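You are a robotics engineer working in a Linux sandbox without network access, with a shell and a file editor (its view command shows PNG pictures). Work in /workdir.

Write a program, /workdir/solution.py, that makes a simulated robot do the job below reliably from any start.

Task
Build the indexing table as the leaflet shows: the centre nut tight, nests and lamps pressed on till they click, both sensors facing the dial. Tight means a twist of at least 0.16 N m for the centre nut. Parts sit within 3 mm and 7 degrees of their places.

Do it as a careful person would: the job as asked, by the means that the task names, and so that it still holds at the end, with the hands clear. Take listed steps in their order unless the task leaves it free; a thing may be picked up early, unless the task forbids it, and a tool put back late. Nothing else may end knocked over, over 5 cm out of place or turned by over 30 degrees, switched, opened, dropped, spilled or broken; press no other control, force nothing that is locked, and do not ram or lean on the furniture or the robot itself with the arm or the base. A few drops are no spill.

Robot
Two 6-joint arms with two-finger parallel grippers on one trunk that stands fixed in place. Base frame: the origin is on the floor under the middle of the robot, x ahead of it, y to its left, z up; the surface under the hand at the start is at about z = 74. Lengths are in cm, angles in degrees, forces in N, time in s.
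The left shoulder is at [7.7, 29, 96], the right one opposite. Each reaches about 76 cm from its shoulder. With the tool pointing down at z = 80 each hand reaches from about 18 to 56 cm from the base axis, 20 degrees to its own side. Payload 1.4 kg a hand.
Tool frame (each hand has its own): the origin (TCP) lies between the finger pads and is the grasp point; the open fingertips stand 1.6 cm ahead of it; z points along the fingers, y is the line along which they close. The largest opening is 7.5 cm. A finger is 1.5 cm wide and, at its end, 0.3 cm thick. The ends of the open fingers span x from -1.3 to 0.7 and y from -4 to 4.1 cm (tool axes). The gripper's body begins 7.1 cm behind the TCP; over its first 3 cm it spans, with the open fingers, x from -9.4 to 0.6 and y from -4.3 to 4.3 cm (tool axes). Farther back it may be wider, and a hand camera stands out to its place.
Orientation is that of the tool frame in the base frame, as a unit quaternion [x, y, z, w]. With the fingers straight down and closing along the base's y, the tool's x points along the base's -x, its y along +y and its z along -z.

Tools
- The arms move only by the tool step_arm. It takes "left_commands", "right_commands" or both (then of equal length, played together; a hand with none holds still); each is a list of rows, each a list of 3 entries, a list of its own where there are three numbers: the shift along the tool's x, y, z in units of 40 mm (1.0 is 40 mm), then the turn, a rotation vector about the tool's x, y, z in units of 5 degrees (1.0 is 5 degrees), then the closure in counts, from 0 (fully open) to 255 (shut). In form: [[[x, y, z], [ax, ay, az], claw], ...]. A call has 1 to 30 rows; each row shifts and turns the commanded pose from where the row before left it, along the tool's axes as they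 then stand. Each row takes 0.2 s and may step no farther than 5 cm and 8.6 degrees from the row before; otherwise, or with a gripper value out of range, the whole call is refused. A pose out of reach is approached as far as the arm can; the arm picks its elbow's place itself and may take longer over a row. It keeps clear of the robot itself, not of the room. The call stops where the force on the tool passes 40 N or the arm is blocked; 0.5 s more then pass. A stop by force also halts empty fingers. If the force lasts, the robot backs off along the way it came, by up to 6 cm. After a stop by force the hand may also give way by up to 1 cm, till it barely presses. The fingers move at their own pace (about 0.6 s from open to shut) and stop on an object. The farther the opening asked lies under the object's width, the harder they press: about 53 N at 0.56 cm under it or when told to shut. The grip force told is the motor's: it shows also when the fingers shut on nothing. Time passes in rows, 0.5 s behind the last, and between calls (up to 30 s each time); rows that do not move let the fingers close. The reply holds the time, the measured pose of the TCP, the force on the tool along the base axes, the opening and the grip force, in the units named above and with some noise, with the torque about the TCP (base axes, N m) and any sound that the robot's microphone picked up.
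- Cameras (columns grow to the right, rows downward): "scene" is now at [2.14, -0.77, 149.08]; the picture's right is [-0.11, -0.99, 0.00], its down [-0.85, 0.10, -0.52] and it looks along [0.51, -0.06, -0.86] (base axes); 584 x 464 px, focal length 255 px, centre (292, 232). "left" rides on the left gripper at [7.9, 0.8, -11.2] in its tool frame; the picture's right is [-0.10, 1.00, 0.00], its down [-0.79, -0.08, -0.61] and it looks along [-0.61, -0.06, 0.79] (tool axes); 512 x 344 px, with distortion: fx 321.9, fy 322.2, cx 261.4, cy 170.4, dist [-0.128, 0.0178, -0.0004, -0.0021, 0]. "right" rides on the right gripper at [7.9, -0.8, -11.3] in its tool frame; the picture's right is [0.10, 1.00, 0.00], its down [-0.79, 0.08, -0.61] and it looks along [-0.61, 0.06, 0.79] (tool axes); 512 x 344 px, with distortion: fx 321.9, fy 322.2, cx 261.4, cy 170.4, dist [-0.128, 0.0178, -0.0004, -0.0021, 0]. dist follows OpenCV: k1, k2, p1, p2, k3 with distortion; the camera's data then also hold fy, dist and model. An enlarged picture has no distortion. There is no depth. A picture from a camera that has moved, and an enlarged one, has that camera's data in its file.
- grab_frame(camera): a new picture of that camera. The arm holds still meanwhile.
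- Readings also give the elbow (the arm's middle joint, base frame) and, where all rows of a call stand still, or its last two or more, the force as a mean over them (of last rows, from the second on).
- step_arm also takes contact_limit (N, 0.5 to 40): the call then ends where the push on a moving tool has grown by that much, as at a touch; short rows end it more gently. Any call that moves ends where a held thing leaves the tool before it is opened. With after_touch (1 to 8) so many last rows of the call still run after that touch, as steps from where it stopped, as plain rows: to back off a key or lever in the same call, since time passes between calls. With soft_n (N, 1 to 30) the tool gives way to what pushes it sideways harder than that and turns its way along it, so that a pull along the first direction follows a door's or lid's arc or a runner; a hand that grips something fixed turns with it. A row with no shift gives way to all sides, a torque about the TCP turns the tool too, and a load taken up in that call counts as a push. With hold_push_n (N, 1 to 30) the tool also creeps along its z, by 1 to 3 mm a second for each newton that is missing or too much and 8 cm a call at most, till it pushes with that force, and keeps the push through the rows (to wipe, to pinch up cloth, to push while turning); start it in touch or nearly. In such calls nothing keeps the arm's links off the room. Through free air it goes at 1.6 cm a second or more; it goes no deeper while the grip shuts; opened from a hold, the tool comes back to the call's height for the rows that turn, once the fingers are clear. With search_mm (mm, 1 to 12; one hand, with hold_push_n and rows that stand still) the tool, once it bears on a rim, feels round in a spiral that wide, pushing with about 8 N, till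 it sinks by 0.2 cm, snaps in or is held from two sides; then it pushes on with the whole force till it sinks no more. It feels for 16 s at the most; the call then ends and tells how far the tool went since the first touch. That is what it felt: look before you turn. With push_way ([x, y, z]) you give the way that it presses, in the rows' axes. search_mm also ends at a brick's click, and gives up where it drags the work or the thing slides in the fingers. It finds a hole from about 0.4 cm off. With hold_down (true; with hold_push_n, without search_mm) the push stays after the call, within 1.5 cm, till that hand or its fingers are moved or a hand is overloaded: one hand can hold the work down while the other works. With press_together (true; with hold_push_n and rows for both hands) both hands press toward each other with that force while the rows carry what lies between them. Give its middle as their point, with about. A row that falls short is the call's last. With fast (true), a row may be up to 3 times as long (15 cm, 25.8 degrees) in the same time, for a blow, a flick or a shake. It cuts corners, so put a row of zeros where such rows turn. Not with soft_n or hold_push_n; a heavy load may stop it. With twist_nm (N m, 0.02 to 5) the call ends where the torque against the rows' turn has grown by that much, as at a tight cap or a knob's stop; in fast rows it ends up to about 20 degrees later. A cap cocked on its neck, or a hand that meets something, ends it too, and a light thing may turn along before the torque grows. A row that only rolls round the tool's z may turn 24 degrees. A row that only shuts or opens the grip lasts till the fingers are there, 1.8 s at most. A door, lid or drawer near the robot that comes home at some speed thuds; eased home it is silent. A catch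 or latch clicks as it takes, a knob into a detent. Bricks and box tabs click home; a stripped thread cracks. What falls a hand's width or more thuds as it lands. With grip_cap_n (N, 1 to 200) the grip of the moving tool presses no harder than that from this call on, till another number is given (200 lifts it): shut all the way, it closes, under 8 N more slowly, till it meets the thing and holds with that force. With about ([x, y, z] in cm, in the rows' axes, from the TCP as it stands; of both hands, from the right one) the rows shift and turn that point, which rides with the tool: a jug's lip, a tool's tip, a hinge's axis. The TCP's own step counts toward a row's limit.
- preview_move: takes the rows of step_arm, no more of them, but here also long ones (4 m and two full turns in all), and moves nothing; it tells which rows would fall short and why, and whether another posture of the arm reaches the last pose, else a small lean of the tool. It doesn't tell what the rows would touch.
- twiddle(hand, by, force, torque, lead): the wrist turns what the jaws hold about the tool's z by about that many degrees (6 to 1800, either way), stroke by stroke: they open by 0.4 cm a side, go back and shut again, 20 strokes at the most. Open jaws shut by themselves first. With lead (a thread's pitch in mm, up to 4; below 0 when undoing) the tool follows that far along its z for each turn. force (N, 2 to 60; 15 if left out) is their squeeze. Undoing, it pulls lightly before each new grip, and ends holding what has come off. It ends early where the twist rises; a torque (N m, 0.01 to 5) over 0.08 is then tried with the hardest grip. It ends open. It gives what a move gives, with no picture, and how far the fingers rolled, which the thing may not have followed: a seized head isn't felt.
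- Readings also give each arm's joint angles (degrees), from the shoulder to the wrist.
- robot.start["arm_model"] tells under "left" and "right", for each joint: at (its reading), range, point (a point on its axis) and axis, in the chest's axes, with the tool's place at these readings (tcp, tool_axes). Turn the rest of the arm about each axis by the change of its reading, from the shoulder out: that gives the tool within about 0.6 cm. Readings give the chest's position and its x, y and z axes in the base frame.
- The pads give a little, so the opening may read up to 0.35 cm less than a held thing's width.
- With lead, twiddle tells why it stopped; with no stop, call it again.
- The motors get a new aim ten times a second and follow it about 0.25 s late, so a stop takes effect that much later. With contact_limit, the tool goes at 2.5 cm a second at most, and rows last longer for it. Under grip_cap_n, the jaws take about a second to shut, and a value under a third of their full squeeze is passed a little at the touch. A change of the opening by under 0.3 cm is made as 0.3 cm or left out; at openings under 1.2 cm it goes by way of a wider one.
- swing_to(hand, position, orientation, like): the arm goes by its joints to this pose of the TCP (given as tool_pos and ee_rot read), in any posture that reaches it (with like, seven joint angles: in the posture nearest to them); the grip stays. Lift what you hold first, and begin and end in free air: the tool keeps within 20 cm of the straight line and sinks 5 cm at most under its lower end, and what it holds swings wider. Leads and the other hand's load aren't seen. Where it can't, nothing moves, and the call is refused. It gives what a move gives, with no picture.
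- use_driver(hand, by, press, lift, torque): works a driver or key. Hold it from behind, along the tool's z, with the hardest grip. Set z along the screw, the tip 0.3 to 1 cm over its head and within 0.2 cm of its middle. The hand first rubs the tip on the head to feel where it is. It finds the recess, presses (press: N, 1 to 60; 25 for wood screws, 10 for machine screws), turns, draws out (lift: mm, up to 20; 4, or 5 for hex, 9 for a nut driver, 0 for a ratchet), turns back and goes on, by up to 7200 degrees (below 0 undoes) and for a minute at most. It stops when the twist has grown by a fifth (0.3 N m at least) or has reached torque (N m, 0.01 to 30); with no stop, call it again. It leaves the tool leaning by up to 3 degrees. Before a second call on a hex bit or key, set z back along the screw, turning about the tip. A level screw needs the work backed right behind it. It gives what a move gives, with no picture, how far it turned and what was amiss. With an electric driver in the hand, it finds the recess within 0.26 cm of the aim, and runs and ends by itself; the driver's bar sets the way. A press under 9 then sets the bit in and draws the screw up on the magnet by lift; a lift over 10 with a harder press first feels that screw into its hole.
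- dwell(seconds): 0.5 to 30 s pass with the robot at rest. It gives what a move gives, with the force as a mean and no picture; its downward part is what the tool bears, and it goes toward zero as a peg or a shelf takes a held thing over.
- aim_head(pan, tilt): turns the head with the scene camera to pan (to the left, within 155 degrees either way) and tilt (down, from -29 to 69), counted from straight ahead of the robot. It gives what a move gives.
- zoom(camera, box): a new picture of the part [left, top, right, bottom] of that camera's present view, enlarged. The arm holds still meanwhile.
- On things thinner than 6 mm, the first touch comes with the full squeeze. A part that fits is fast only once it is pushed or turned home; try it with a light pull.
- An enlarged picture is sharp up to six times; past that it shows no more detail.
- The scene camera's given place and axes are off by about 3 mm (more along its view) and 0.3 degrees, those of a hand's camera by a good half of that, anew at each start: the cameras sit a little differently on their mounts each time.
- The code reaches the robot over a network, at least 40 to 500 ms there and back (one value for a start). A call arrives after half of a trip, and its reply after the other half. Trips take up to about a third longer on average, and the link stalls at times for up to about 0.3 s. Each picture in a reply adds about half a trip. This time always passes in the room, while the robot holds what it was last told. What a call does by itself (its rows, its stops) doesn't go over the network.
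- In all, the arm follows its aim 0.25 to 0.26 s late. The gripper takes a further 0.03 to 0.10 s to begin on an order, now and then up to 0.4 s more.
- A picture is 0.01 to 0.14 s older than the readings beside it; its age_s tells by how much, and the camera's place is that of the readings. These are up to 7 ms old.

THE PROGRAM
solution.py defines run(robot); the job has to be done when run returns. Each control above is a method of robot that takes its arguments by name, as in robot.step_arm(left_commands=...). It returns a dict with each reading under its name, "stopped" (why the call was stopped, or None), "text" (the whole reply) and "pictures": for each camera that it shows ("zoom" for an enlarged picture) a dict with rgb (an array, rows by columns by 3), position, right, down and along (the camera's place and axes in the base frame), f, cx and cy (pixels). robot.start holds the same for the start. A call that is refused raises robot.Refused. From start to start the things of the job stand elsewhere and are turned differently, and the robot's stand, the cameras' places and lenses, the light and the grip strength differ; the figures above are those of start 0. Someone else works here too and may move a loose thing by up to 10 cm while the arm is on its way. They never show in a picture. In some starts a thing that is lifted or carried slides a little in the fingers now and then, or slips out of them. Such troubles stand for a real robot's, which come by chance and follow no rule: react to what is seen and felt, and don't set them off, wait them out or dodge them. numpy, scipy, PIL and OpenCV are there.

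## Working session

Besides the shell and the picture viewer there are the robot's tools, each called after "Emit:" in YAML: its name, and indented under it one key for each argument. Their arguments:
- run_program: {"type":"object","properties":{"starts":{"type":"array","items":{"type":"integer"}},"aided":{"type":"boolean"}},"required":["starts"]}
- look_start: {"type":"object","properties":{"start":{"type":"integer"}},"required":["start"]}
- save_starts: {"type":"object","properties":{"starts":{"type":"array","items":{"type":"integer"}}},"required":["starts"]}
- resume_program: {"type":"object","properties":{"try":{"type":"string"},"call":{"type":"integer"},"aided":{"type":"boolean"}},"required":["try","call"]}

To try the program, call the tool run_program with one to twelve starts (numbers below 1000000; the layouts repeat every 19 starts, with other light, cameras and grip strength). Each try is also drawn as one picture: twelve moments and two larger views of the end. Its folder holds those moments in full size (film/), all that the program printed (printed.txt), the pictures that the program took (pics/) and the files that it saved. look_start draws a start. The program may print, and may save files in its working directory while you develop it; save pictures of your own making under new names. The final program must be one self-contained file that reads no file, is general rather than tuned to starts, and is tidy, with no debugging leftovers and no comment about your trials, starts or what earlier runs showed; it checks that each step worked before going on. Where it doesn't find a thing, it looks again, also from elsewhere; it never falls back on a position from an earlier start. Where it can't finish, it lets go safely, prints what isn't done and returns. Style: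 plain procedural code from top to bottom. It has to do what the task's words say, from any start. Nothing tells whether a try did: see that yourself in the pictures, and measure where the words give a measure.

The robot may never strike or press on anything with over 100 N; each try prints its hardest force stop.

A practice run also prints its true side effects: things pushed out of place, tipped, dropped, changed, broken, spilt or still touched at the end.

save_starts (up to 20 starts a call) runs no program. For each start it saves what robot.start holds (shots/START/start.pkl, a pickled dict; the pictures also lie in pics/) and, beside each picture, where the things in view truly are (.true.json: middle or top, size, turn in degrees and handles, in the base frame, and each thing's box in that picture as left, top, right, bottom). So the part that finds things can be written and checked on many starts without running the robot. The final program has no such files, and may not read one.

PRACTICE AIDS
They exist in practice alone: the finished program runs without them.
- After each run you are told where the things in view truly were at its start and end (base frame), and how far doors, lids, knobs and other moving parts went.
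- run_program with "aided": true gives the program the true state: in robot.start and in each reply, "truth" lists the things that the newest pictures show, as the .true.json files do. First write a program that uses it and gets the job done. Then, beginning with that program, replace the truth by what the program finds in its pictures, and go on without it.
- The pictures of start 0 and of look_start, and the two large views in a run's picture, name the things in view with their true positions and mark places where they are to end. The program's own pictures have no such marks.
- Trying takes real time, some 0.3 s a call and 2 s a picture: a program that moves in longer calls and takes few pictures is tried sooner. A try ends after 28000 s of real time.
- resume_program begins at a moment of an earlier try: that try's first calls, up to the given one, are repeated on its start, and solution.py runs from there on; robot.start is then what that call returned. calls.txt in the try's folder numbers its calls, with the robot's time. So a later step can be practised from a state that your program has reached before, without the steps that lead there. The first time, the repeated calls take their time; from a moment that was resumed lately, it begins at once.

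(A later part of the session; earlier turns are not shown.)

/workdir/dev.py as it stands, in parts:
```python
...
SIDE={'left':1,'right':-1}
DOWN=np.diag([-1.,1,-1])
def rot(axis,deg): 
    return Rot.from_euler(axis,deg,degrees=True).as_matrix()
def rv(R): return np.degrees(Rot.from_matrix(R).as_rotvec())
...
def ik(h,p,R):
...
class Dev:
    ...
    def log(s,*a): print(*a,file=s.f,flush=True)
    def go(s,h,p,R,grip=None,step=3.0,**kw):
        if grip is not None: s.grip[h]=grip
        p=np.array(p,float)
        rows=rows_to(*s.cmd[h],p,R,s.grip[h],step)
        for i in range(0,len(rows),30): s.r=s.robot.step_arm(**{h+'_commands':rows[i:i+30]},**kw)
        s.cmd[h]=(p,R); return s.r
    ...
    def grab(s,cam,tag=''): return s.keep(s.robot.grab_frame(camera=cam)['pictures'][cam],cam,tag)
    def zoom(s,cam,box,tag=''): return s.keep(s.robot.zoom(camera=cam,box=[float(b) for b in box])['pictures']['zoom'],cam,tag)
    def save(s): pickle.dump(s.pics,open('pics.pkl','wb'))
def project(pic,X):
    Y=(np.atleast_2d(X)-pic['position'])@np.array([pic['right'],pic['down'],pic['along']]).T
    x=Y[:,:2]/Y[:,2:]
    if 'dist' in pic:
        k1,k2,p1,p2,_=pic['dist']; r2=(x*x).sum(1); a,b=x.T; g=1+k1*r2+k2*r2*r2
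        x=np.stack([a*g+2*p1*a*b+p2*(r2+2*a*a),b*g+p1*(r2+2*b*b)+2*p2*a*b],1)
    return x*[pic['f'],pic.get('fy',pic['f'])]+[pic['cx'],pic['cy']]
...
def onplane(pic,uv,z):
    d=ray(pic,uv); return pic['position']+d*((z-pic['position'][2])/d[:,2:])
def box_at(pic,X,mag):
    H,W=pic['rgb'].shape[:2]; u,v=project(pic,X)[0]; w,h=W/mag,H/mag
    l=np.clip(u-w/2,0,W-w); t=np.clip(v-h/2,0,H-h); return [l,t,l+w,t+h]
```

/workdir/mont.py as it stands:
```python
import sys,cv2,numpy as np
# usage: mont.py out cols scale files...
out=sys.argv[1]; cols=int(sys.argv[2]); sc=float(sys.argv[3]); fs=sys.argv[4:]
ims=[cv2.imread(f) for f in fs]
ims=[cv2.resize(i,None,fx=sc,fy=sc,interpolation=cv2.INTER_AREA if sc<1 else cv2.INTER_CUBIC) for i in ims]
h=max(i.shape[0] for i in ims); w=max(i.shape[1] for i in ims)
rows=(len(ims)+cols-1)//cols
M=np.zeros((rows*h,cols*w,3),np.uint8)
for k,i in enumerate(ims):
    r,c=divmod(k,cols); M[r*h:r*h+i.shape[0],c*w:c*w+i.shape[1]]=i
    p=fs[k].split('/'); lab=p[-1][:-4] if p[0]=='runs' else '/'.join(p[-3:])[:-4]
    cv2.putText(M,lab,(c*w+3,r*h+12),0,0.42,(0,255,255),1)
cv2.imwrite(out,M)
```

```bash
cd /workdir; d=$(ls -d runs/* | tail -1); ls $d; python3 mont.py v/a.png 4 0.85 $(ls $d/pics/*zoom.png | tail -13); python3 mont.py v/b.png 4 0.75 $(ls $d/pics/*zoom.png | head -7)
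```

```text
calls.txt
film
film.png
log.txt
pics
pics.pkl
printed.txt
solution.py
```

View /workdir/v/a.png

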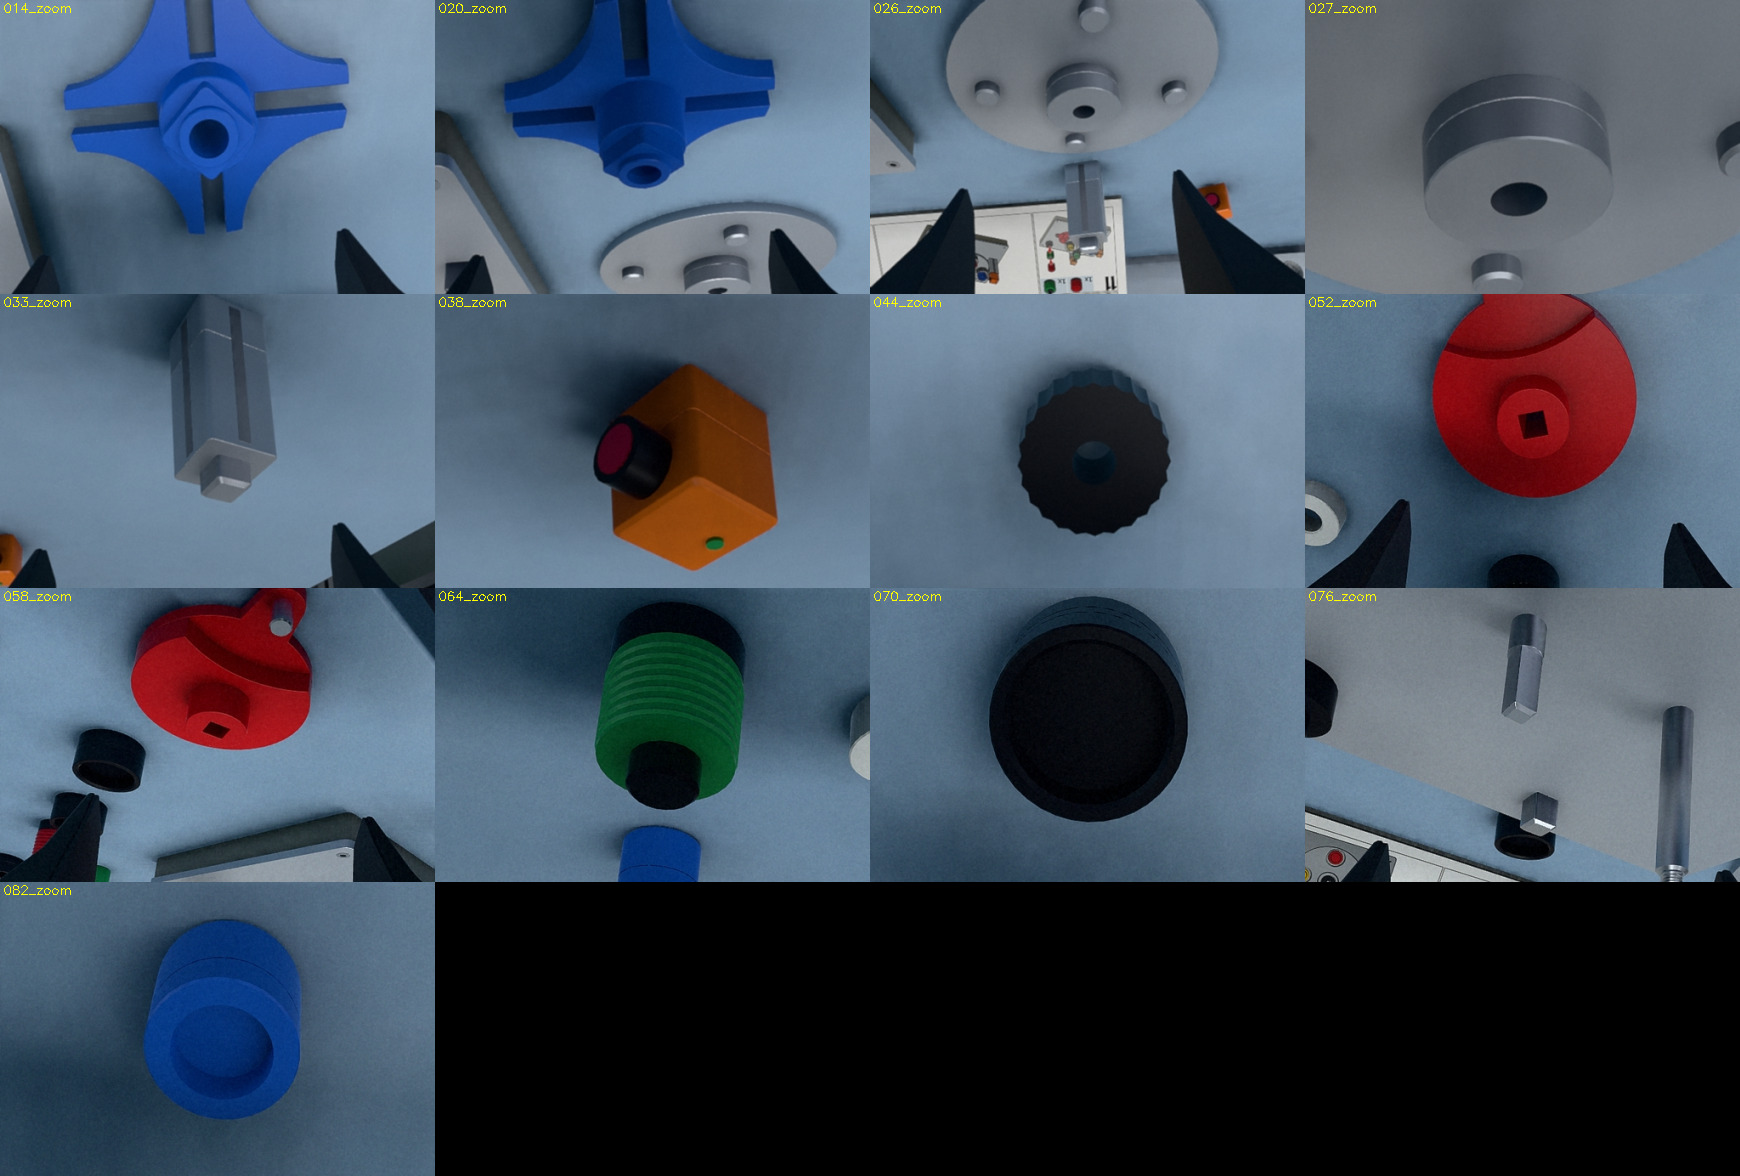

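View /workdir/v/b.png

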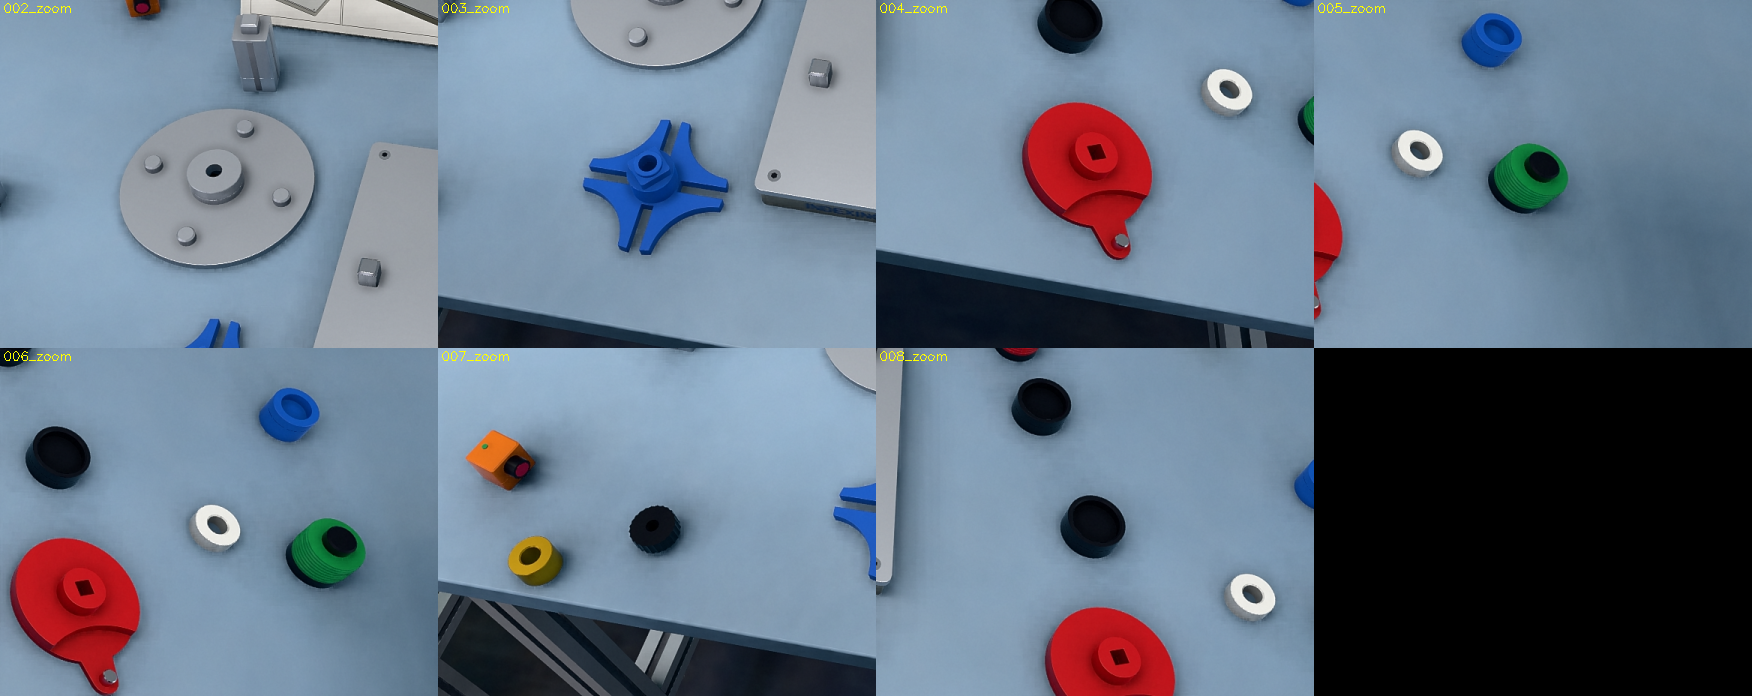

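```bash
cd /workdir; cat > e2.py <<'EOF'
def run(robot):
    D=Dev(robot); rng=np.random.default_rng(1)
    D.go('left',[22,48,100],DOWN); D.go('right',[22,-48,100],DOWN)
    robot.aim_head(pan=0,tilt=60)
    sc=D.grab('scene','full')
    rgb=sc['rgb'].astype(float); 
    # crude plate finder: grey region
    ys,xs=np.mgrid[0:464,0:584]; P=onplane(sc,np.c_[xs.ravel(),ys.ravel()],76.5).reshape(464,584,3)
    g=(np.abs(rgb[...,2]-rgb[...,0])<0.13*rgb[...,2])&(rgb[...,2]>80)&(P[...,0]>30)&(P[...,0]<62)&(abs(P[...,1])<30)
    g=cv2.morphologyEx(g.astype('uint8'),cv2.MORPH_OPEN,np.ones((7,7)))
    n,lab,st,_=cv2.connectedComponentsWithStats(g); k=1+np.argmax(st[1:,4])
    (cx,cy),(w,hh),a=cv2.minAreaRect(P[lab==k][:,:2].astype('float32')); D.log(cx,cy,w,hh,a)
    C=np.array([cx,cy,76.5])
    for dx,dy in((-5,-7),(-5,7),(5,-7),(5,7)): D.zoom('scene',box_at(sc,C+[dx,dy,0],6),'sc')
    D.zoom('scene',box_at(sc,C,3.5),'scall')
    for h in SIDE:
        k=0
        while k<22:
            yaw=rng.uniform(-100,40)*SIDE[h]; tilt=rng.uniform(-5,35); dist=rng.uniform(22,32)
            R=rot('z',yaw)@rot('y',-tilt)@DOWN@rot('x',rng.uniform(-8,8))
            d=R@np.array([-0.42,0,0.9]); cam=C+np.r_[rng.uniform(-4,4,2),0]-d*dist
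            p=cam-R@[7.9,0.8*SIDE[h],-11.2]; q,dd=ik(h,p,R)
            if dd>50.5 or p[2]<86 or cam[2]<88 or abs(q[3])>85 or abs(q[5])>112 or p[0]>cx+6: continue
            k+=1
            D.go(h,p,R); pic=D.grab(h,'cal'); pic['cmd']=(p,R)
        D.go(h,[22,48*SIDE[h],100],DOWN)
    D.save()
EOF
cat dev.py e2.py > solution.py
```

```text
(no output)
```

Emit:
run_program:
  starts: [3,7,14]
  aided: true

```text
start 3: the program ran to its end; ended at 124 s after 99 calls; force stops 0; side effects: none; picture: runs/006_start3/film.png
truly, at the start (base frame, cm): short bush middle [40.9, -32.7, 74.6], turned 149.0 degrees; tall bush middle [29.1, 49.5, 74.9], turned -147.0 degrees; drive crank middle [33.4, -23.6, 75.4], turned -161.0 degrees; star wheel middle [37.0, 26.3, 75.8], turned 45.0 degrees; dial plate middle [53.5, 30.6, 75.1], turned 173.0 degrees; red workpiece middle [31.1, -4.3, 75.2], turned 71.0 degrees; yellow workpiece middle [63.1, -32.6, 75.2], turned 161.0 degrees; green workpiece middle [66.9, -10.0, 75.2], turned -65.0 degrees; blue workpiece middle [50.0, -38.6, 75.2], turned -145.0 degrees; sensor post middle [48.8, 48.0, 77.6], turned 178.0 degrees; light sensor middle [71.1, 42.8, 75.4], turned -65.0 degrees; sensor post middle [64.9, 30.4, 77.6], turned -82.0 degrees; light sensor middle [35.4, 54.9, 75.4], turned -16.0 degrees; centre nut middle [32.6, 42.6, 74.8], turned -18.0 degrees; dial nest middle [44.1, -22.7, 74.9], turned -54.0 degrees; dial nest middle [73.9, -16.6, 74.9], turned 180.0 degrees
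truly, at the end (base frame, cm): short bush middle [40.9, -32.7, 74.6], turned 149.0 degrees; tall bush middle [29.1, 49.5, 74.9], turned -147.0 degrees; drive crank middle [33.4, -23.6, 75.4], turned -161.0 degrees; star wheel middle [37.0, 26.3, 75.8], turned 45.0 degrees; dial plate middle [53.5, 30.6, 75.1], turned 173.0 degrees; red workpiece middle [31.1, -4.3, 75.2], turned 71.0 degrees; yellow workpiece middle [63.1, -32.6, 75.2], turned 161.0 degrees; green workpiece middle [66.9, -10.0, 75.2], turned -65.0 degrees; blue workpiece middle [50.0, -38.6, 75.2], turned -145.0 degrees; sensor post middle [48.8, 48.0, 77.6], turned 178.0 degrees; light sensor middle [71.1, 42.8, 75.4], turned -65.0 degrees; sensor post middle [64.9, 30.4, 77.6], turned -82.0 degrees; light sensor middle [35.4, 54.9, 75.4], turned -16.0 degrees; centre nut middle [32.6, 42.6, 74.8], turned -18.0 degrees; dial nest middle [44.1, -22.7, 74.9], turned -54.0 degrees; dial nest middle [73.9, -16.6, 74.9], turned 180.0 degrees

start 7: the program ran to its end; ended at 129 s after 99 calls; force stops 0; side effects: none; picture: runs/006_start7/film.png
truly, at the start (base frame, cm): short bush middle [62.8, -21.2, 74.6], turned -5.0 degrees; tall bush middle [48.5, 46.2, 74.9], turned 120.0 degrees; drive crank middle [34.7, -27.3, 75.4], turned -38.0 degrees; star wheel middle [60.8, 18.5, 75.8], turned -140.0 degrees; dial plate middle [64.8, 36.7, 75.1], turned -30.0 degrees; red workpiece middle [55.5, -45.6, 75.2], turned -148.0 degrees; yellow workpiece middle [32.0, -41.0, 75.2], turned 109.0 degrees; green workpiece middle [38.3, -46.6, 75.2], turned 141.0 degrees; blue workpiece middle [60.2, -35.9, 75.2], turned -28.0 degrees; sensor post middle [36.9, 30.2, 77.6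], turned 13.0 degrees; light sensor middle [34.3, 41.1, 75.4], turned 116.0 degrees; sensor post middle [45.6, 17.2, 77.6], turned 44.0 degrees; light sensor middle [48.3, 32.2, 75.4], turned 170.0 degrees; centre nut middle [39.2, 49.4, 74.8], turned 14.0 degrees; dial nest middle [54.7, -20.3, 74.9], turned 168.0 degrees; dial nest middle [47.6, -48.0, 74.9], turned -164.0 degrees
truly, at the end (base frame, cm): short bush middle [62.8, -21.2, 74.6], turned -5.0 degrees; tall bush middle [48.5, 46.2, 74.9], turned 120.0 degrees; drive crank middle [34.7, -27.3, 75.4], turned -38.0 degrees; star wheel middle [60.8, 18.5, 75.8], turned -140.0 degrees; dial plate middle [64.8, 36.7, 75.1], turned -30.0 degrees; red workpiece middle [55.5, -45.6, 75.2], turned -148.0 degrees; yellow workpiece middle [32.0, -41.0, 75.2], turned 109.0 degrees; green workpiece middle [38.3, -46.6, 75.2], turned 141.0 degrees; blue workpiece middle [60.2, -35.9, 75.2], turned -28.0 degrees; sensor post middle [36.9, 30.2, 77.6], turned 13.0 degrees; light sensor middle [34.3, 41.1, 75.4], turned 116.0 degrees; sensor post middle [45.6, 17.2, 77.6], turned 44.0 degrees; light sensor middle [48.3, 32.2, 75.4], turned 170.0 degrees; centre nut middle [39.2, 49.4, 74.8], turned 14.0 degrees; dial nest middle [54.7, -20.3, 74.9], turned 168.0 degrees; dial nest middle [47.6, -48.0, 74.9], turned -164.0 degrees

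start 14: the program ran to its end; ended at 120 s after 99 calls; force stops 0; side effects: none; picture: runs/006_start14/film.png
truly, at the start (base frame, cm): short bush middle [58.5, -23.3, 74.6], turned -75.0 degrees; tall bush middle [30.3, -2.2, 74.9], turned -41.0 degrees; drive crank middle [47.3, -25.4, 75.4], turned -6.0 degrees; star wheel middle [36.0, 36.0, 75.8], turned -74.0 degrees; dial plate middle [51.4, 34.5, 75.1], turned 0.0 degrees; red workpiece middle [70.8, -17.1, 75.2], turned -170.0 degrees; yellow workpiece middle [46.9, -12.8, 75.2], turned 138.0 degrees; green workpiece middle [65.6, 3.1, 75.2], turned -15.0 degrees; blue workpiece middle [51.4, -38.7, 75.2], turned -6.0 degrees; sensor post middle [41.6, 55.0, 77.6], turned 84.0 degrees; light sensor middle [36.0, 55.8, 75.4], turned -52.0 degrees; sensor post middle [31.0, 48.0, 77.6], turned 19.0 degrees; light sensor middle [66.3, 53.5, 75.4], turned 82.0 degrees; centre nut middle [62.1, 27.7, 74.8], turned -96.0 degrees; dial nest middle [58.6, -16.6, 74.9], turned 161.0 degrees; dial nest middle [62.3, 12.0, 74.9], turned 175.0 degrees
truly, at the end (base frame, cm): short bush middle [58.5, -23.3, 74.6], turned -75.0 degrees; tall bush middle [30.3, -2.2, 74.9], turned -41.0 degrees; drive crank middle [47.3, -25.4, 75.4], turned -6.0 degrees; star wheel middle [36.0, 36.0, 75.8], turned -74.0 degrees; dial plate middle [51.4, 34.5, 75.1], turned 0.0 degrees; red workpiece middle [70.8, -17.1, 75.2], turned -170.0 degrees; yellow workpiece middle [46.9, -12.8, 75.2], turned 138.0 degrees; green workpiece middle [65.6, 3.1, 75.2], turned -15.0 degrees; blue workpiece middle [51.4, -38.7, 75.2], turned -6.0 degrees; sensor post middle [41.6, 55.0, 77.6], turned 84.0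 degrees; light sensor middle [36.0, 55.8, 75.4], turned -52.0 degrees; sensor post middle [31.0, 48.0, 77.6], turned 19.0 degrees; light sensor middle [66.3, 53.5, 75.4], turned 82.0 degrees; centre nut middle [62.1, 27.7, 74.8], turned -96.0 degrees; dial nest middle [58.6, -16.6, 74.9], turned 161.0 degrees; dial nest middle [62.3, 12.0, 74.9], turned 175.0 degrees
```

```bash
cd /workdir; ls runs; cat runs/00[678]*/log.txt; d=runs/007_start7; python3 mont.py v/a.png 4 0.75 $(ls $d/pics/*zoom.png | tail -1) $(ls $d/pics/*left.png | tail -7)  $(ls $d/pics/*right.png | tail -4)
```

```text
002_start0
003_start3
004_start3
005_start3
006_start14
006_start3
006_start7
47.31756591796875 10.868890762329102 28.435382843017578 20.992036819458008 89.94843292236328
47.212337493896484 5.305331230163574 20.96272087097168 28.181116104125977 0.005729823373258114
46.98093795776367 0.7420740127563477 21.24997901916504 28.39747428894043 0.1239151731133461ls: cannot access 'runs/007_start7/pics/*zoom.png': No such file or directory
ls: cannot access 'runs/007_start7/pics/*left.png': No such file or directory
ls: cannot access 'runs/007_start7/pics/*right.png': No such file or directory
Traceback (most recent call last):
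  File "/workdir/mont.py", line 6, in <module>
    h=max(i.shape[0] for i in ims); w=max(i.shape[1] for i in ims)
ValueError: max() iterable argument is empty
```

View /workdir/v/a.png

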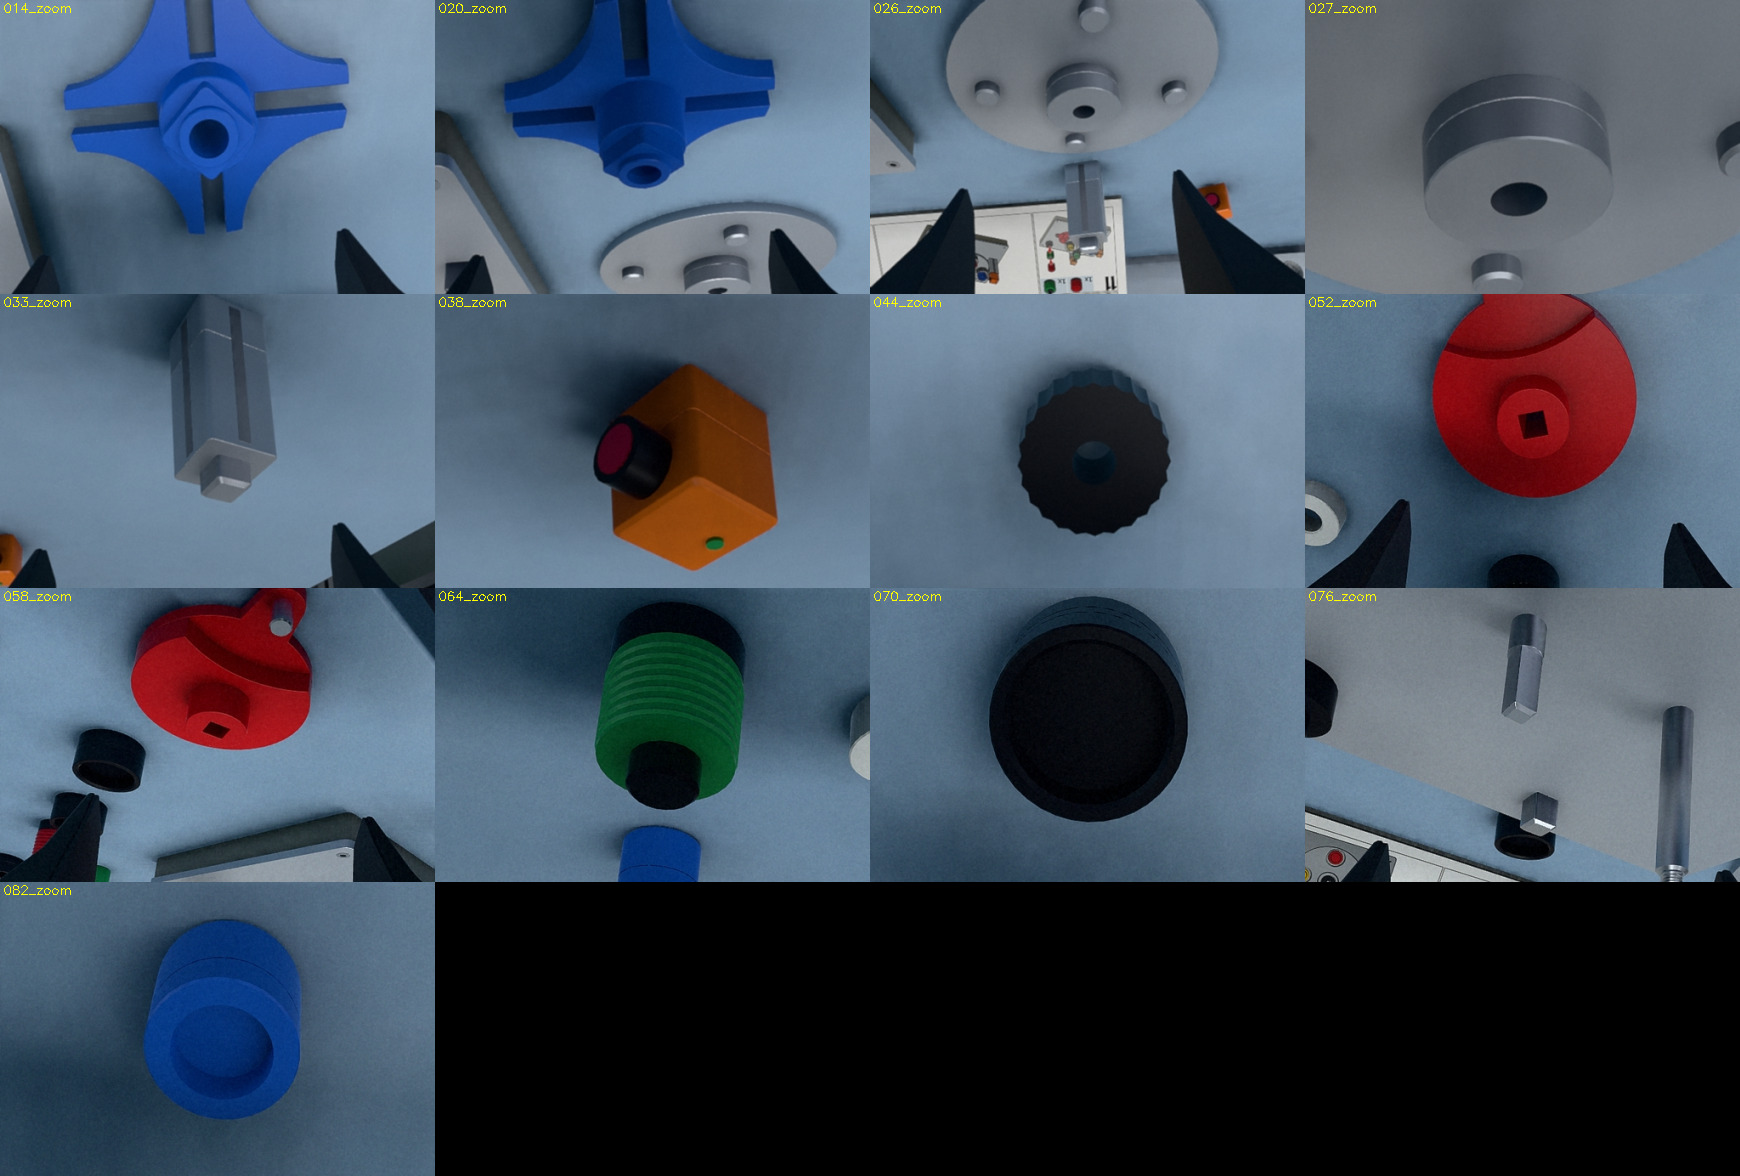

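```bash
cd /workdir; python3 - <<'EOF'
from dev import *
import json
def L(f):
    p=json.load(open(f+'.json')); p={k:np.array(v) if isinstance(v,list) else v for k,v in p.items()}; return p
a,b,c=[L(f'runs/004_start3/pics/00{i}_zoom') for i in (1,4,5)]
for z in(76.0,76.5,77):
    S=np.array([onplane(a,(274,40),z)[0],onplane(a,(194,324),z)[0],onplane(c,(260,231),z)[0],onplane(b,(336,247),z)[0]])
    print(z,np.linalg.norm(S-np.roll(S,1,0),axis=1))
z=76.5
S=np.array([onplane(a,(274,40),z)[0],onplane(a,(194,324),z)[0],onplane(c,(260,231),z)[0],onplane(b,(336,247),z)[0]])
C=S.mean(0); ex=(S[2]-S[1]+S[3]-S[0]); ex/=np.linalg.norm(ex); ey=np.cross([0,0,1],ex); B=np.array([ex,ey,[0,0,1]])
print(C,ex)
def loc(p,uv,h): return B@(onplane(p,uv,z+h)[0]-C)
print('shaft foot',loc(a,(427,224),0),[loc(a,(429,149),h) for h in(6,6.5,7,7.5)])
print('crank foot',loc(a,(555,243),0),[loc(a,(559,212),h) for h in(3,3.5,4)])
print('pegA',[loc(a,(255,183),h) for h in(1.2,1.6)],'pegB',[loc(a,(454,69),h) for h in(1.2,1.6)])
print('lamp',[loc(b,(295,255),h) for h in(1.6,2,2.4)])
print('edge near',loc(a,(300,361),0),loc(a,(300,380),-2),loc(a,(300,380),-2.5), 'left',loc(a,(213,180),0))
EOF
d=runs/006_start7; python3 mont.py v/a.png 4 0.75 $(ls $d/pics/*zoom.png | tail -1) $(ls $d/pics/*left.png | tail -4)  $(ls $d/pics/*right.png | tail -3)
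```

```text
76.0 [26.11 19.06 26.18 19.06]
76.5 [25.94 18.94 26.01 18.93]
77 [25.76 18.81 25.83 18.8 ]
[47.13  5.08 76.5 ] [ 0. -1.  0.]
shaft foot [-1.99 -1.42  0.  ] [array([-2.15, -0.49,  6.  ]), array([-2.11, -0.82,  6.5 ]), array([-2.06, -1.14,  7.  ]), array([-2.02, -1.47,  7.5 ])]
crank foot [ 5.02 -1.39  0.  ] [array([ 4.96, -1.25,  3.  ]), array([ 4.95, -1.56,  3.5 ]), array([ 4.94, -1.87,  4.  ])]
pegA [array([-11.57,  -1.2 ,   1.2 ]), array([-11.49,  -1.44,   1.6 ])] pegB [array([-2.01,  8.33,  1.2 ]), array([-1.98,  8.04,  1.6 ])]
lamp [array([10.52,  7.34,  1.6 ]), array([10.49,  7.05,  2.  ]), array([10.45,  6.76,  2.4 ])]
edge near [ -7.12 -10.56   0.  ] [ -7.19 -10.7   -2.  ] [ -7.26 -10.47  -2.5 ] left [-14.17  -0.69   0.  ]
```

View /workdir/v/a.png

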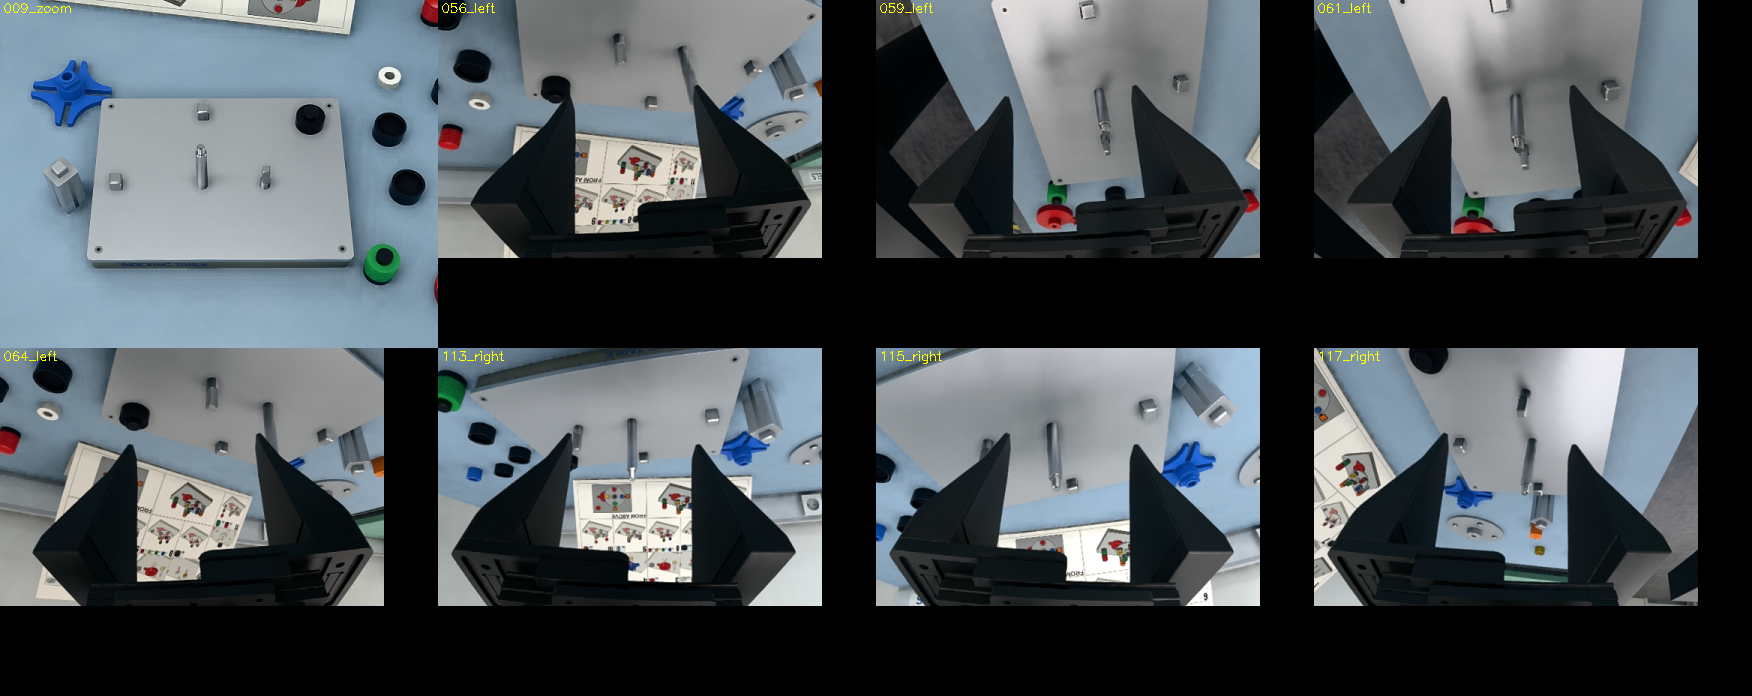

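```bash
cd /workdir; cat > vis.py <<'EOF'
from dev import *
def frame(p=(0,0,0),R=np.eye(3)):
    T=np.eye(4); T[:3,:3]=R; T[:3,3]=p; return T
def flat(x,y,z=0,yaw=0): return frame((x,y,z),rot('z',yaw))
def apply(T,X): return np.asarray(X,float)@T[:3,:3].T+T[:3,3]
def inv(T): return frame(-T[:3,:3].T@T[:3,3],T[:3,:3].T)
def nudge(T,d):
    return T@frame(d[:3],Rot.from_rotvec(np.radians(d[3:])).as_matrix())
def circle(r,n=40,a0=0,a1=360):
    a=np.radians(np.linspace(a0,a1,n,endpoint=False)); return r*np.c_[np.cos(a),np.sin(a)]
def square(w,d=None):
    d=d or w; return np.array([[1,-1],[1,1],[-1,1],[-1,-1]])*[w/2,d/2]
def solid(outline,z0,z1,T=np.eye(4),lines='tfs',per=None,hides=True):
    outline=np.asarray(outline,float); step=np.roll(outline,-1,0)-outline
    length=np.linalg.norm(step,axis=1); tang=step/length[:,None]; normal=tang[:,::-1]*[1,-1]
    count=np.maximum(1,np.round(length/0.3+0.013).astype(int)) if per is None else np.full(len(outline),per)
    side=np.repeat(np.arange(len(outline)),count); share=np.concatenate([(np.arange(n)+.5)/n for n in count])
    planes=np.r_[np.c_[normal,np.zeros(len(normal)),-(normal*outline).sum(1)],[[0,0,1,-z1],[0,0,-1,z0]]]
    return dict(outline=outline,normal=normal,pts=outline[side]+step[side]*share[:,None],tang=tang[side],side=side,z=(z0,z1),T=T,lines=lines,planes=planes if hides and z1>z0 else None)
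def cyl(d,z0,z1,T=np.eye(4),lines='tfs',n=32):
    s=solid(circle(d/2/np.cos(np.pi/n),n),z0,z1,T,lines,1); s['r']=d/2; return s
def mark(outline,z,T=np.eye(4)): return solid(outline,z,z,T,'t')
def placed(model,T): return [dict(s,T=T@s['T']) for s in model]
def model_edges(model,eye,nv=8):
    X,D,V,I=[],[],[],[]
    for i,s in enumerate(model):
        e=apply(inv(s['T']),eye); z0,z1=s['z']; n=len(s['pts'])
        facing=((e[:2]-s['outline'])*s['normal']).sum(1)>0
        x,d,v=[],[],[]
        for key,z,open_ in(('t',z1,e[2]>z1),('f',z0,e[2]<z0)):
            if key in s['lines']:
                x.append(np.c_[s['pts'],np.full(n,z)]); d.append(np.c_[s['tang'],np.zeros(n)]); v.append((facing[s['side']]&(z1>z0))|open_)
        if 's' in s['lines']:
            if 'r' in s:
                dist=np.hypot(*e[:2]); a=np.arctan2(e[1],e[0])+np.arccos(min(1,s['r']/dist))*np.array([1,-1])
                c=s['r']*np.c_[np.cos(a),np.sin(a)]; ok=np.full(2,dist>s['r'])
            else:
                c=s['outline']; ok=facing|np.roll(facing,1)
            zs=z0+(z1-z0)*(np.arange(nv)+.5)/nv
            x.append(np.c_[np.repeat(c,nv,0),np.tile(zs,len(c))]); d.append(np.tile([0,0,1.],(nv*len(c),1))); v.append(np.repeat(ok,nv))
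        if x:
            X.append(apply(s['T'],np.vstack(x))); D.append(np.vstack(d)@s['T'][:3,:3].T); V.append(np.concatenate(v)); I.append(np.full(len(V[-1]),i))
    return np.vstack(X),np.vstack(D),np.concatenate(V),np.concatenate(I)
def hidden(X,eye,solids,grow=-0.03):
    out=np.zeros(len(X),bool)
    for s in solids:
        if s['planes'] is None: continue
        P=s['planes']@inv(s['T']); a=X@P[:,:3].T+P[:,3]-grow; b=P[:,:3]@eye+P[:,3]-grow
        t=a/np.where(np.abs(a-b)<1e-9,1e-9,a-b)
        enter=np.where((a>0)&(b<=0),t,0).max(1); leave=np.where((a<=0)&(b>0),t,1).min(1)
        out|=(enter<leave)&~((a>0)&(b>0)).any(1)
    return out
def smooth(pic):
    if 'soft' not in pic: pic['soft']=cv2.GaussianBlur(pic['rgb'].astype(np.float32),(0,0),0.8)
    return pic['soft']
def image_lines(pic,X,D):
    u=project(pic,X); t=project(pic,X+0.01*D)-u; t/=np.linalg.norm(t,axis=1)[:,None]+1e-12
    return u,t[:,::-1]*[1,-1]
def in_view(pic,X,m=3):
    H,W=pic['rgb'].shape[:2]; u=project(pic,X); Y=X-pic['position']
    return (Y@pic['along']>0.55*np.linalg.norm(Y,axis=1))&(u[:,0]>m)&(u[:,0]<W-1-m)&(u[:,1]>m)&(u[:,1]<H-1-m)
def profile(pic,u,n,reach):
    s=np.arange(-reach-1,reach+2); t=n[:,::-1]*[1,-1]; acc=0
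    for k in(-1.5,0,1.5):
        g=(u[:,None]+s[None,:,None]*n[:,None]+k*t[:,None]).astype(np.float32)
        acc=acc+cv2.remap(smooth(pic),g[...,0],g[...,1],cv2.INTER_LINEAR,borderMode=cv2.BORDER_REPLICATE)/3
    return np.linalg.norm(acc[:,2:]-acc[:,:-2],axis=2)/2
def find_edges(pic,u,n,reach,floor=2.0):
    g=profile(pic,u,n,reach+1); s=np.arange(-reach,reach+1); l,c,r=g[:,:-2],g[:,1:-1],g[:,2:]
    score=np.where((c>=l)&(c>r)&(c>floor),c/(c+12)*np.exp(-(s/reach)**2),0); k=score.argmax(1); i=np.arange(len(u))
    l,c,r=l[i,k],c[i,k],r[i,k]
    return s[k]+0.5*(l-r)/np.minimum(l-2*c+r,-1e-6)*(score[i,k]>0),np.where(score[i,k]>0,c/(c+6),0)
def oriented(pic):
    if 'oriented' not in pic:
        im=smooth(pic); gx=cv2.Sobel(im,-1,1,0)/8; gy=cv2.Sobel(im,-1,0,1)/8; maps=[]
        total=np.linalg.norm(np.dstack([gx,gy]),axis=2)
        for a in np.arange(8)*np.pi/8:
            g=np.linalg.norm(gx*np.cos(a)+gy*np.sin(a),axis=2)
            maps.append(cv2.GaussianBlur(((g/(total+1e-3))**8*total/(total+8)).astype(np.float32),(0,0),1.5))
        pic['oriented']=np.array(maps)
    return pic['oriented']
def best_shift(pic,u,n,reach,step=1):
    M=np.pad(oriented(pic),((0,0),(reach,reach),(reach,reach))); k=np.round(np.arctan2(n[:,1],n[:,0])/np.pi*8).astype(int)%8
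    acc=0
    for (x,y),j in zip(np.round(u).astype(int),k): acc=acc+M[j,y:y+2*reach+1,x:x+2*reach+1]
    y,x=np.unravel_index(acc.argmax(),acc.shape); return np.array([x-reach,y-reach]),acc.max()/len(u)
def moved_cam(pic,E):
    return dict(pic,position=apply(E,pic['position']),**{k:E[:3,:3]@pic[k] for k in('right','down','along')})
def cam_frame(pic): return frame(pic['position'],np.array([pic['right'],pic['down'],pic['along']]).T)
def samples(pic,model,T,blockers=()):
    eye=apply(inv(T),pic['position']); X,D,V,I=model_edges(model,eye); k=np.flatnonzero(V)
    k=k[in_view(pic,apply(T,X[k]))]; k=k[~hidden(X[k],eye,model)]
    k=k[~hidden(apply(T,X[k]),pic['position'],blockers,0.1)]
    if 'mask' in pic:
        u=np.round(project(pic,apply(T,X[k]))).astype(int); k=k[~pic['mask'][u[:,1],u[:,0]]]
    return X[k],D[k],k
def fit(pic,model,T0,sigma,reaches=(8,5,3,3),blockers=(),T=None):
    T=T0 if T is None else T; sigma=np.array(sigma,float)
    for reach in reaches:
        X,D,k=samples(pic,model,T,blockers)
        if len(X)<8: return T,0,9
        u,n=image_lines(pic,apply(T,X),D@T[:3,:3].T); off,w=find_edges(pic,u,n,reach)
        J=np.array([((project(pic,apply(nudge(T,e*1e-3),X))-u)*n).sum(1)/1e-3 for e in np.eye(6)]).T
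        E=inv(T0)@T; now=np.r_[E[:3,3],rv(E[:3,:3])]; d=np.zeros(6)
        for c in(reach,reach/2,max(reach/4,0.7),max(reach/5,0.7)):
            W=w/(1+((off-J@d)/c)**2)**2/(2*c)**2
            d=np.linalg.solve(J.T@(W[:,None]*J)+np.diag(sigma**-2),J.T@(W*off)-now/sigma**2)
        T=nudge(T,d)
    res=np.abs(off-J@d)
    return T,np.mean((w>0)&(res<1.2)),np.median(res[w>0]) if (w>0).any() else 9
def draw(pic,items,sc=1,blockers=()):
    im=cv2.resize(np.ascontiguousarray(pic['rgb'][:,:,::-1]),None,fx=sc,fy=sc,interpolation=cv2.INTER_CUBIC)
    for (model,T),col in zip(items,[(0,255,255),(255,0,255),(0,255,0),(0,128,255)]*9):
        X,D,k=samples(pic,model,T,blockers)
        if len(X):
            for x,y in (project(pic,apply(T,X))+.5)*sc-.5: cv2.circle(im,(int(x*16),int(y*16)),12,col,-1,cv2.LINE_AA,4)
    return im
def sheet(ims,cols,fn='v/a.png',sc=1):
    h=max(i.shape[0] for i in ims); w=max(i.shape[1] for i in ims); M=np.zeros((-(-len(ims)//cols)*h,cols*w,3),np.uint8)
    for k,i in enumerate(ims): r,c=divmod(k,cols); M[r*h:r*h+i.shape[0],c*w:c*w+i.shape[1]]=i
    cv2.imwrite(fn,cv2.resize(M,None,fx=sc,fy=sc,interpolation=cv2.INTER_AREA))
def fit_dims(make,dims,free,views,reaches=(5,3,3,2),verbose=True):
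    # views: list of [pic,T,sigma]; each has its own pose
    dims=dict(dims); T0=[v[1].copy() for v in views]
    for reach in reaches:
        model=make(dims); alts=[make(dict(dims,**{f:dims[f]+1e-4})) for f in free]; blocks=[]
        for v in views:
            pic,T,sg=v; X,D,k=samples(pic,model,T); eye=apply(inv(T),pic['position'])
            u,n=image_lines(pic,apply(T,X),D@T[:3,:3].T); off,w=find_edges(pic,u,n,reach,1.0)
            J=np.array([((project(pic,apply(nudge(T,e*1e-3),X))-u)*n).sum(1)/1e-3 for e in np.eye(6)]).T
            K=np.array([((project(pic,apply(T,model_edges(m,eye)[0][k]))-u)*n).sum(1)/1e-4 for m in alts]).T
            blocks.append((J,K,off,w))
        nf=len(free); x=np.zeros(nf+6*len(views))
        for c in(reach,reach/2,1,0.8):
            H=np.zeros((len(x),len(x))); b=np.zeros(len(x)); H[:nf,:nf]+=np.eye(nf)/0.3**2
            for i,(J,K,off,w) in enumerate(blocks):
                idx=np.r_[np.arange(nf),nf+6*i+np.arange(6)]; A=np.c_[K,J]; W=w/(1+((off-A@x[idx])/c)**2)**2/c**2
                H[np.ix_(idx,idx)]+=A.T@(W[:,None]*A); b[idx]+=A.T@(W*off)
                E=inv(T0[i])@views[i][1]; sg=np.array(views[i][2],float); H[idx[nf:],idx[nf:]]+=sg**-2; b[idx[nf:]]-=np.r_[E[:3,3],rv(E[:3,:3])]/sg**2
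            x=np.linalg.solve(H,b)
        for j,f in enumerate(free): dims[f]+=x[j]
        for i,v in enumerate(views): v[1]=nudge(v[1],x[nf+6*i:nf+6*i+6])
    sd=np.sqrt(np.diag(np.linalg.inv(H))[:nf])
    if verbose: print(' '.join(f'{f}={dims[f]:.3f}({s:.3f})' for f,s in zip(free,sd)))
    return dims
EOF
cat > a1.py <<'EOF'
from vis import *
# base frame: origin centre shaft at plate top; x away from robot, y to the left
B=dict(pw=28,pd=21,sx=13,sy=9.5,ox=1.5,oy=-2,sd=1.0,shd=1.2,shh=6.3,td=0.85,th=7.5,cy=-7,cd=1.2,ch=1.2,cs=0.85,ct=3.4,pg=1.4,ph=1.6,pr=9.5,lx=8.5,ly=-12.5,ld=3.4,lh=1.4,sd2=1.7,sh=2.2,pt=0.6,H=2.4,ins=0.3)
def make_base(d):
    O=flat(d['ox'],d['oy'])
    m=[solid(square(d['pd'],d['pw']),-d['pt'],0,O,'t',24),solid(square(d['pd']-2*d['ins'],d['pw']-2*d['ins']),-d['H'],-d['pt'],O,'f',24)]
    for a in(-1,1):
        for b in(-1,1): m.append(solid(circle(d['sd']/2,16),0,0,O@flat(a*d['sy'],b*d['sx']),'t',1))
    m+=[cyl(d['shd'],0,d['shh'],n=16),cyl(d['td'],d['shh'],d['th'],lines='ts',n=16),cyl(d['cd'],0,d['ch'],flat(0,d['cy']),n=16),solid(square(d['cs']),d['ch'],d['ct'],flat(0,d['cy']),'ts',3)]
    m+=[solid(square(d['pg']),0,d['ph'],flat(*xy),per=4) for xy in((d['pr'],0),(0,d['pr']))]
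    m+=[cyl(d['ld'],0,d['lh'],flat(d['lx'],d['ly'])),cyl(d['sd2'],d['lh'],d['sh'],flat(d['lx'],d['ly']),lines='ts')]
    return m
if __name__=='__main__':
    views=[];ims=[]
    for s,c in((3,(47.3,10.87)),(7,(47.2,5.3)),(14,(47,0.74))):
        P=pickle.load(open(f'runs/006_start{s}/pics.pkl','rb')); T=flat(c[0]-1.5,c[1]+2,76.4); m=make_base(B)
        pic=[p for p in P if p['tag']=='scall'][0]; T,q,r=fit(pic,m,T,[1,1,.01,.01,.01,3],(10,6,4,3)); print(T[:3,3],q,r)
        for p in P:
            if p['tag'][:2]=='sc': views.append([p,T,[1,1,.3,.3,.3,3]])
    d=fit_dims(make_base,B,[k for k in B if k not in('sx','pt','ins')],views,(6,4,3,3))
    sheet([draw(v[0],[(make_base(d),v[1])]) for v in views[:6]],3)
EOF
python3 a1.py
```

```text
[45.76 13.07 76.4 ] 0.14124293785310735 0.9346960856932263
[45.9  7.4 76.4] 0.14285714285714285 1.0563523349836546
[45.55  2.97 76.4 ] 0.20240480961923848 1.1866202717894412
pw=28.000(0.041) pd=21.215(0.035) sy=9.671(0.024) ox=1.296(0.022) oy=-1.967(0.023) sd=1.255(0.026) shd=1.269(0.193) shh=6.300(0.300) td=0.522(0.095) th=7.602(0.123) cy=-6.787(0.021) cd=1.140(0.016) ch=0.772(0.062) cs=1.073(0.020) ct=3.465(0.082) pg=1.158(0.009) ph=1.748(0.042) pr=9.724(0.022) lx=8.655(0.091) ly=-12.452(0.037) ld=3.597(0.072) lh=1.293(0.138) sd2=1.626(0.054) sh=2.386(0.124) H=1.857(0.033)
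```

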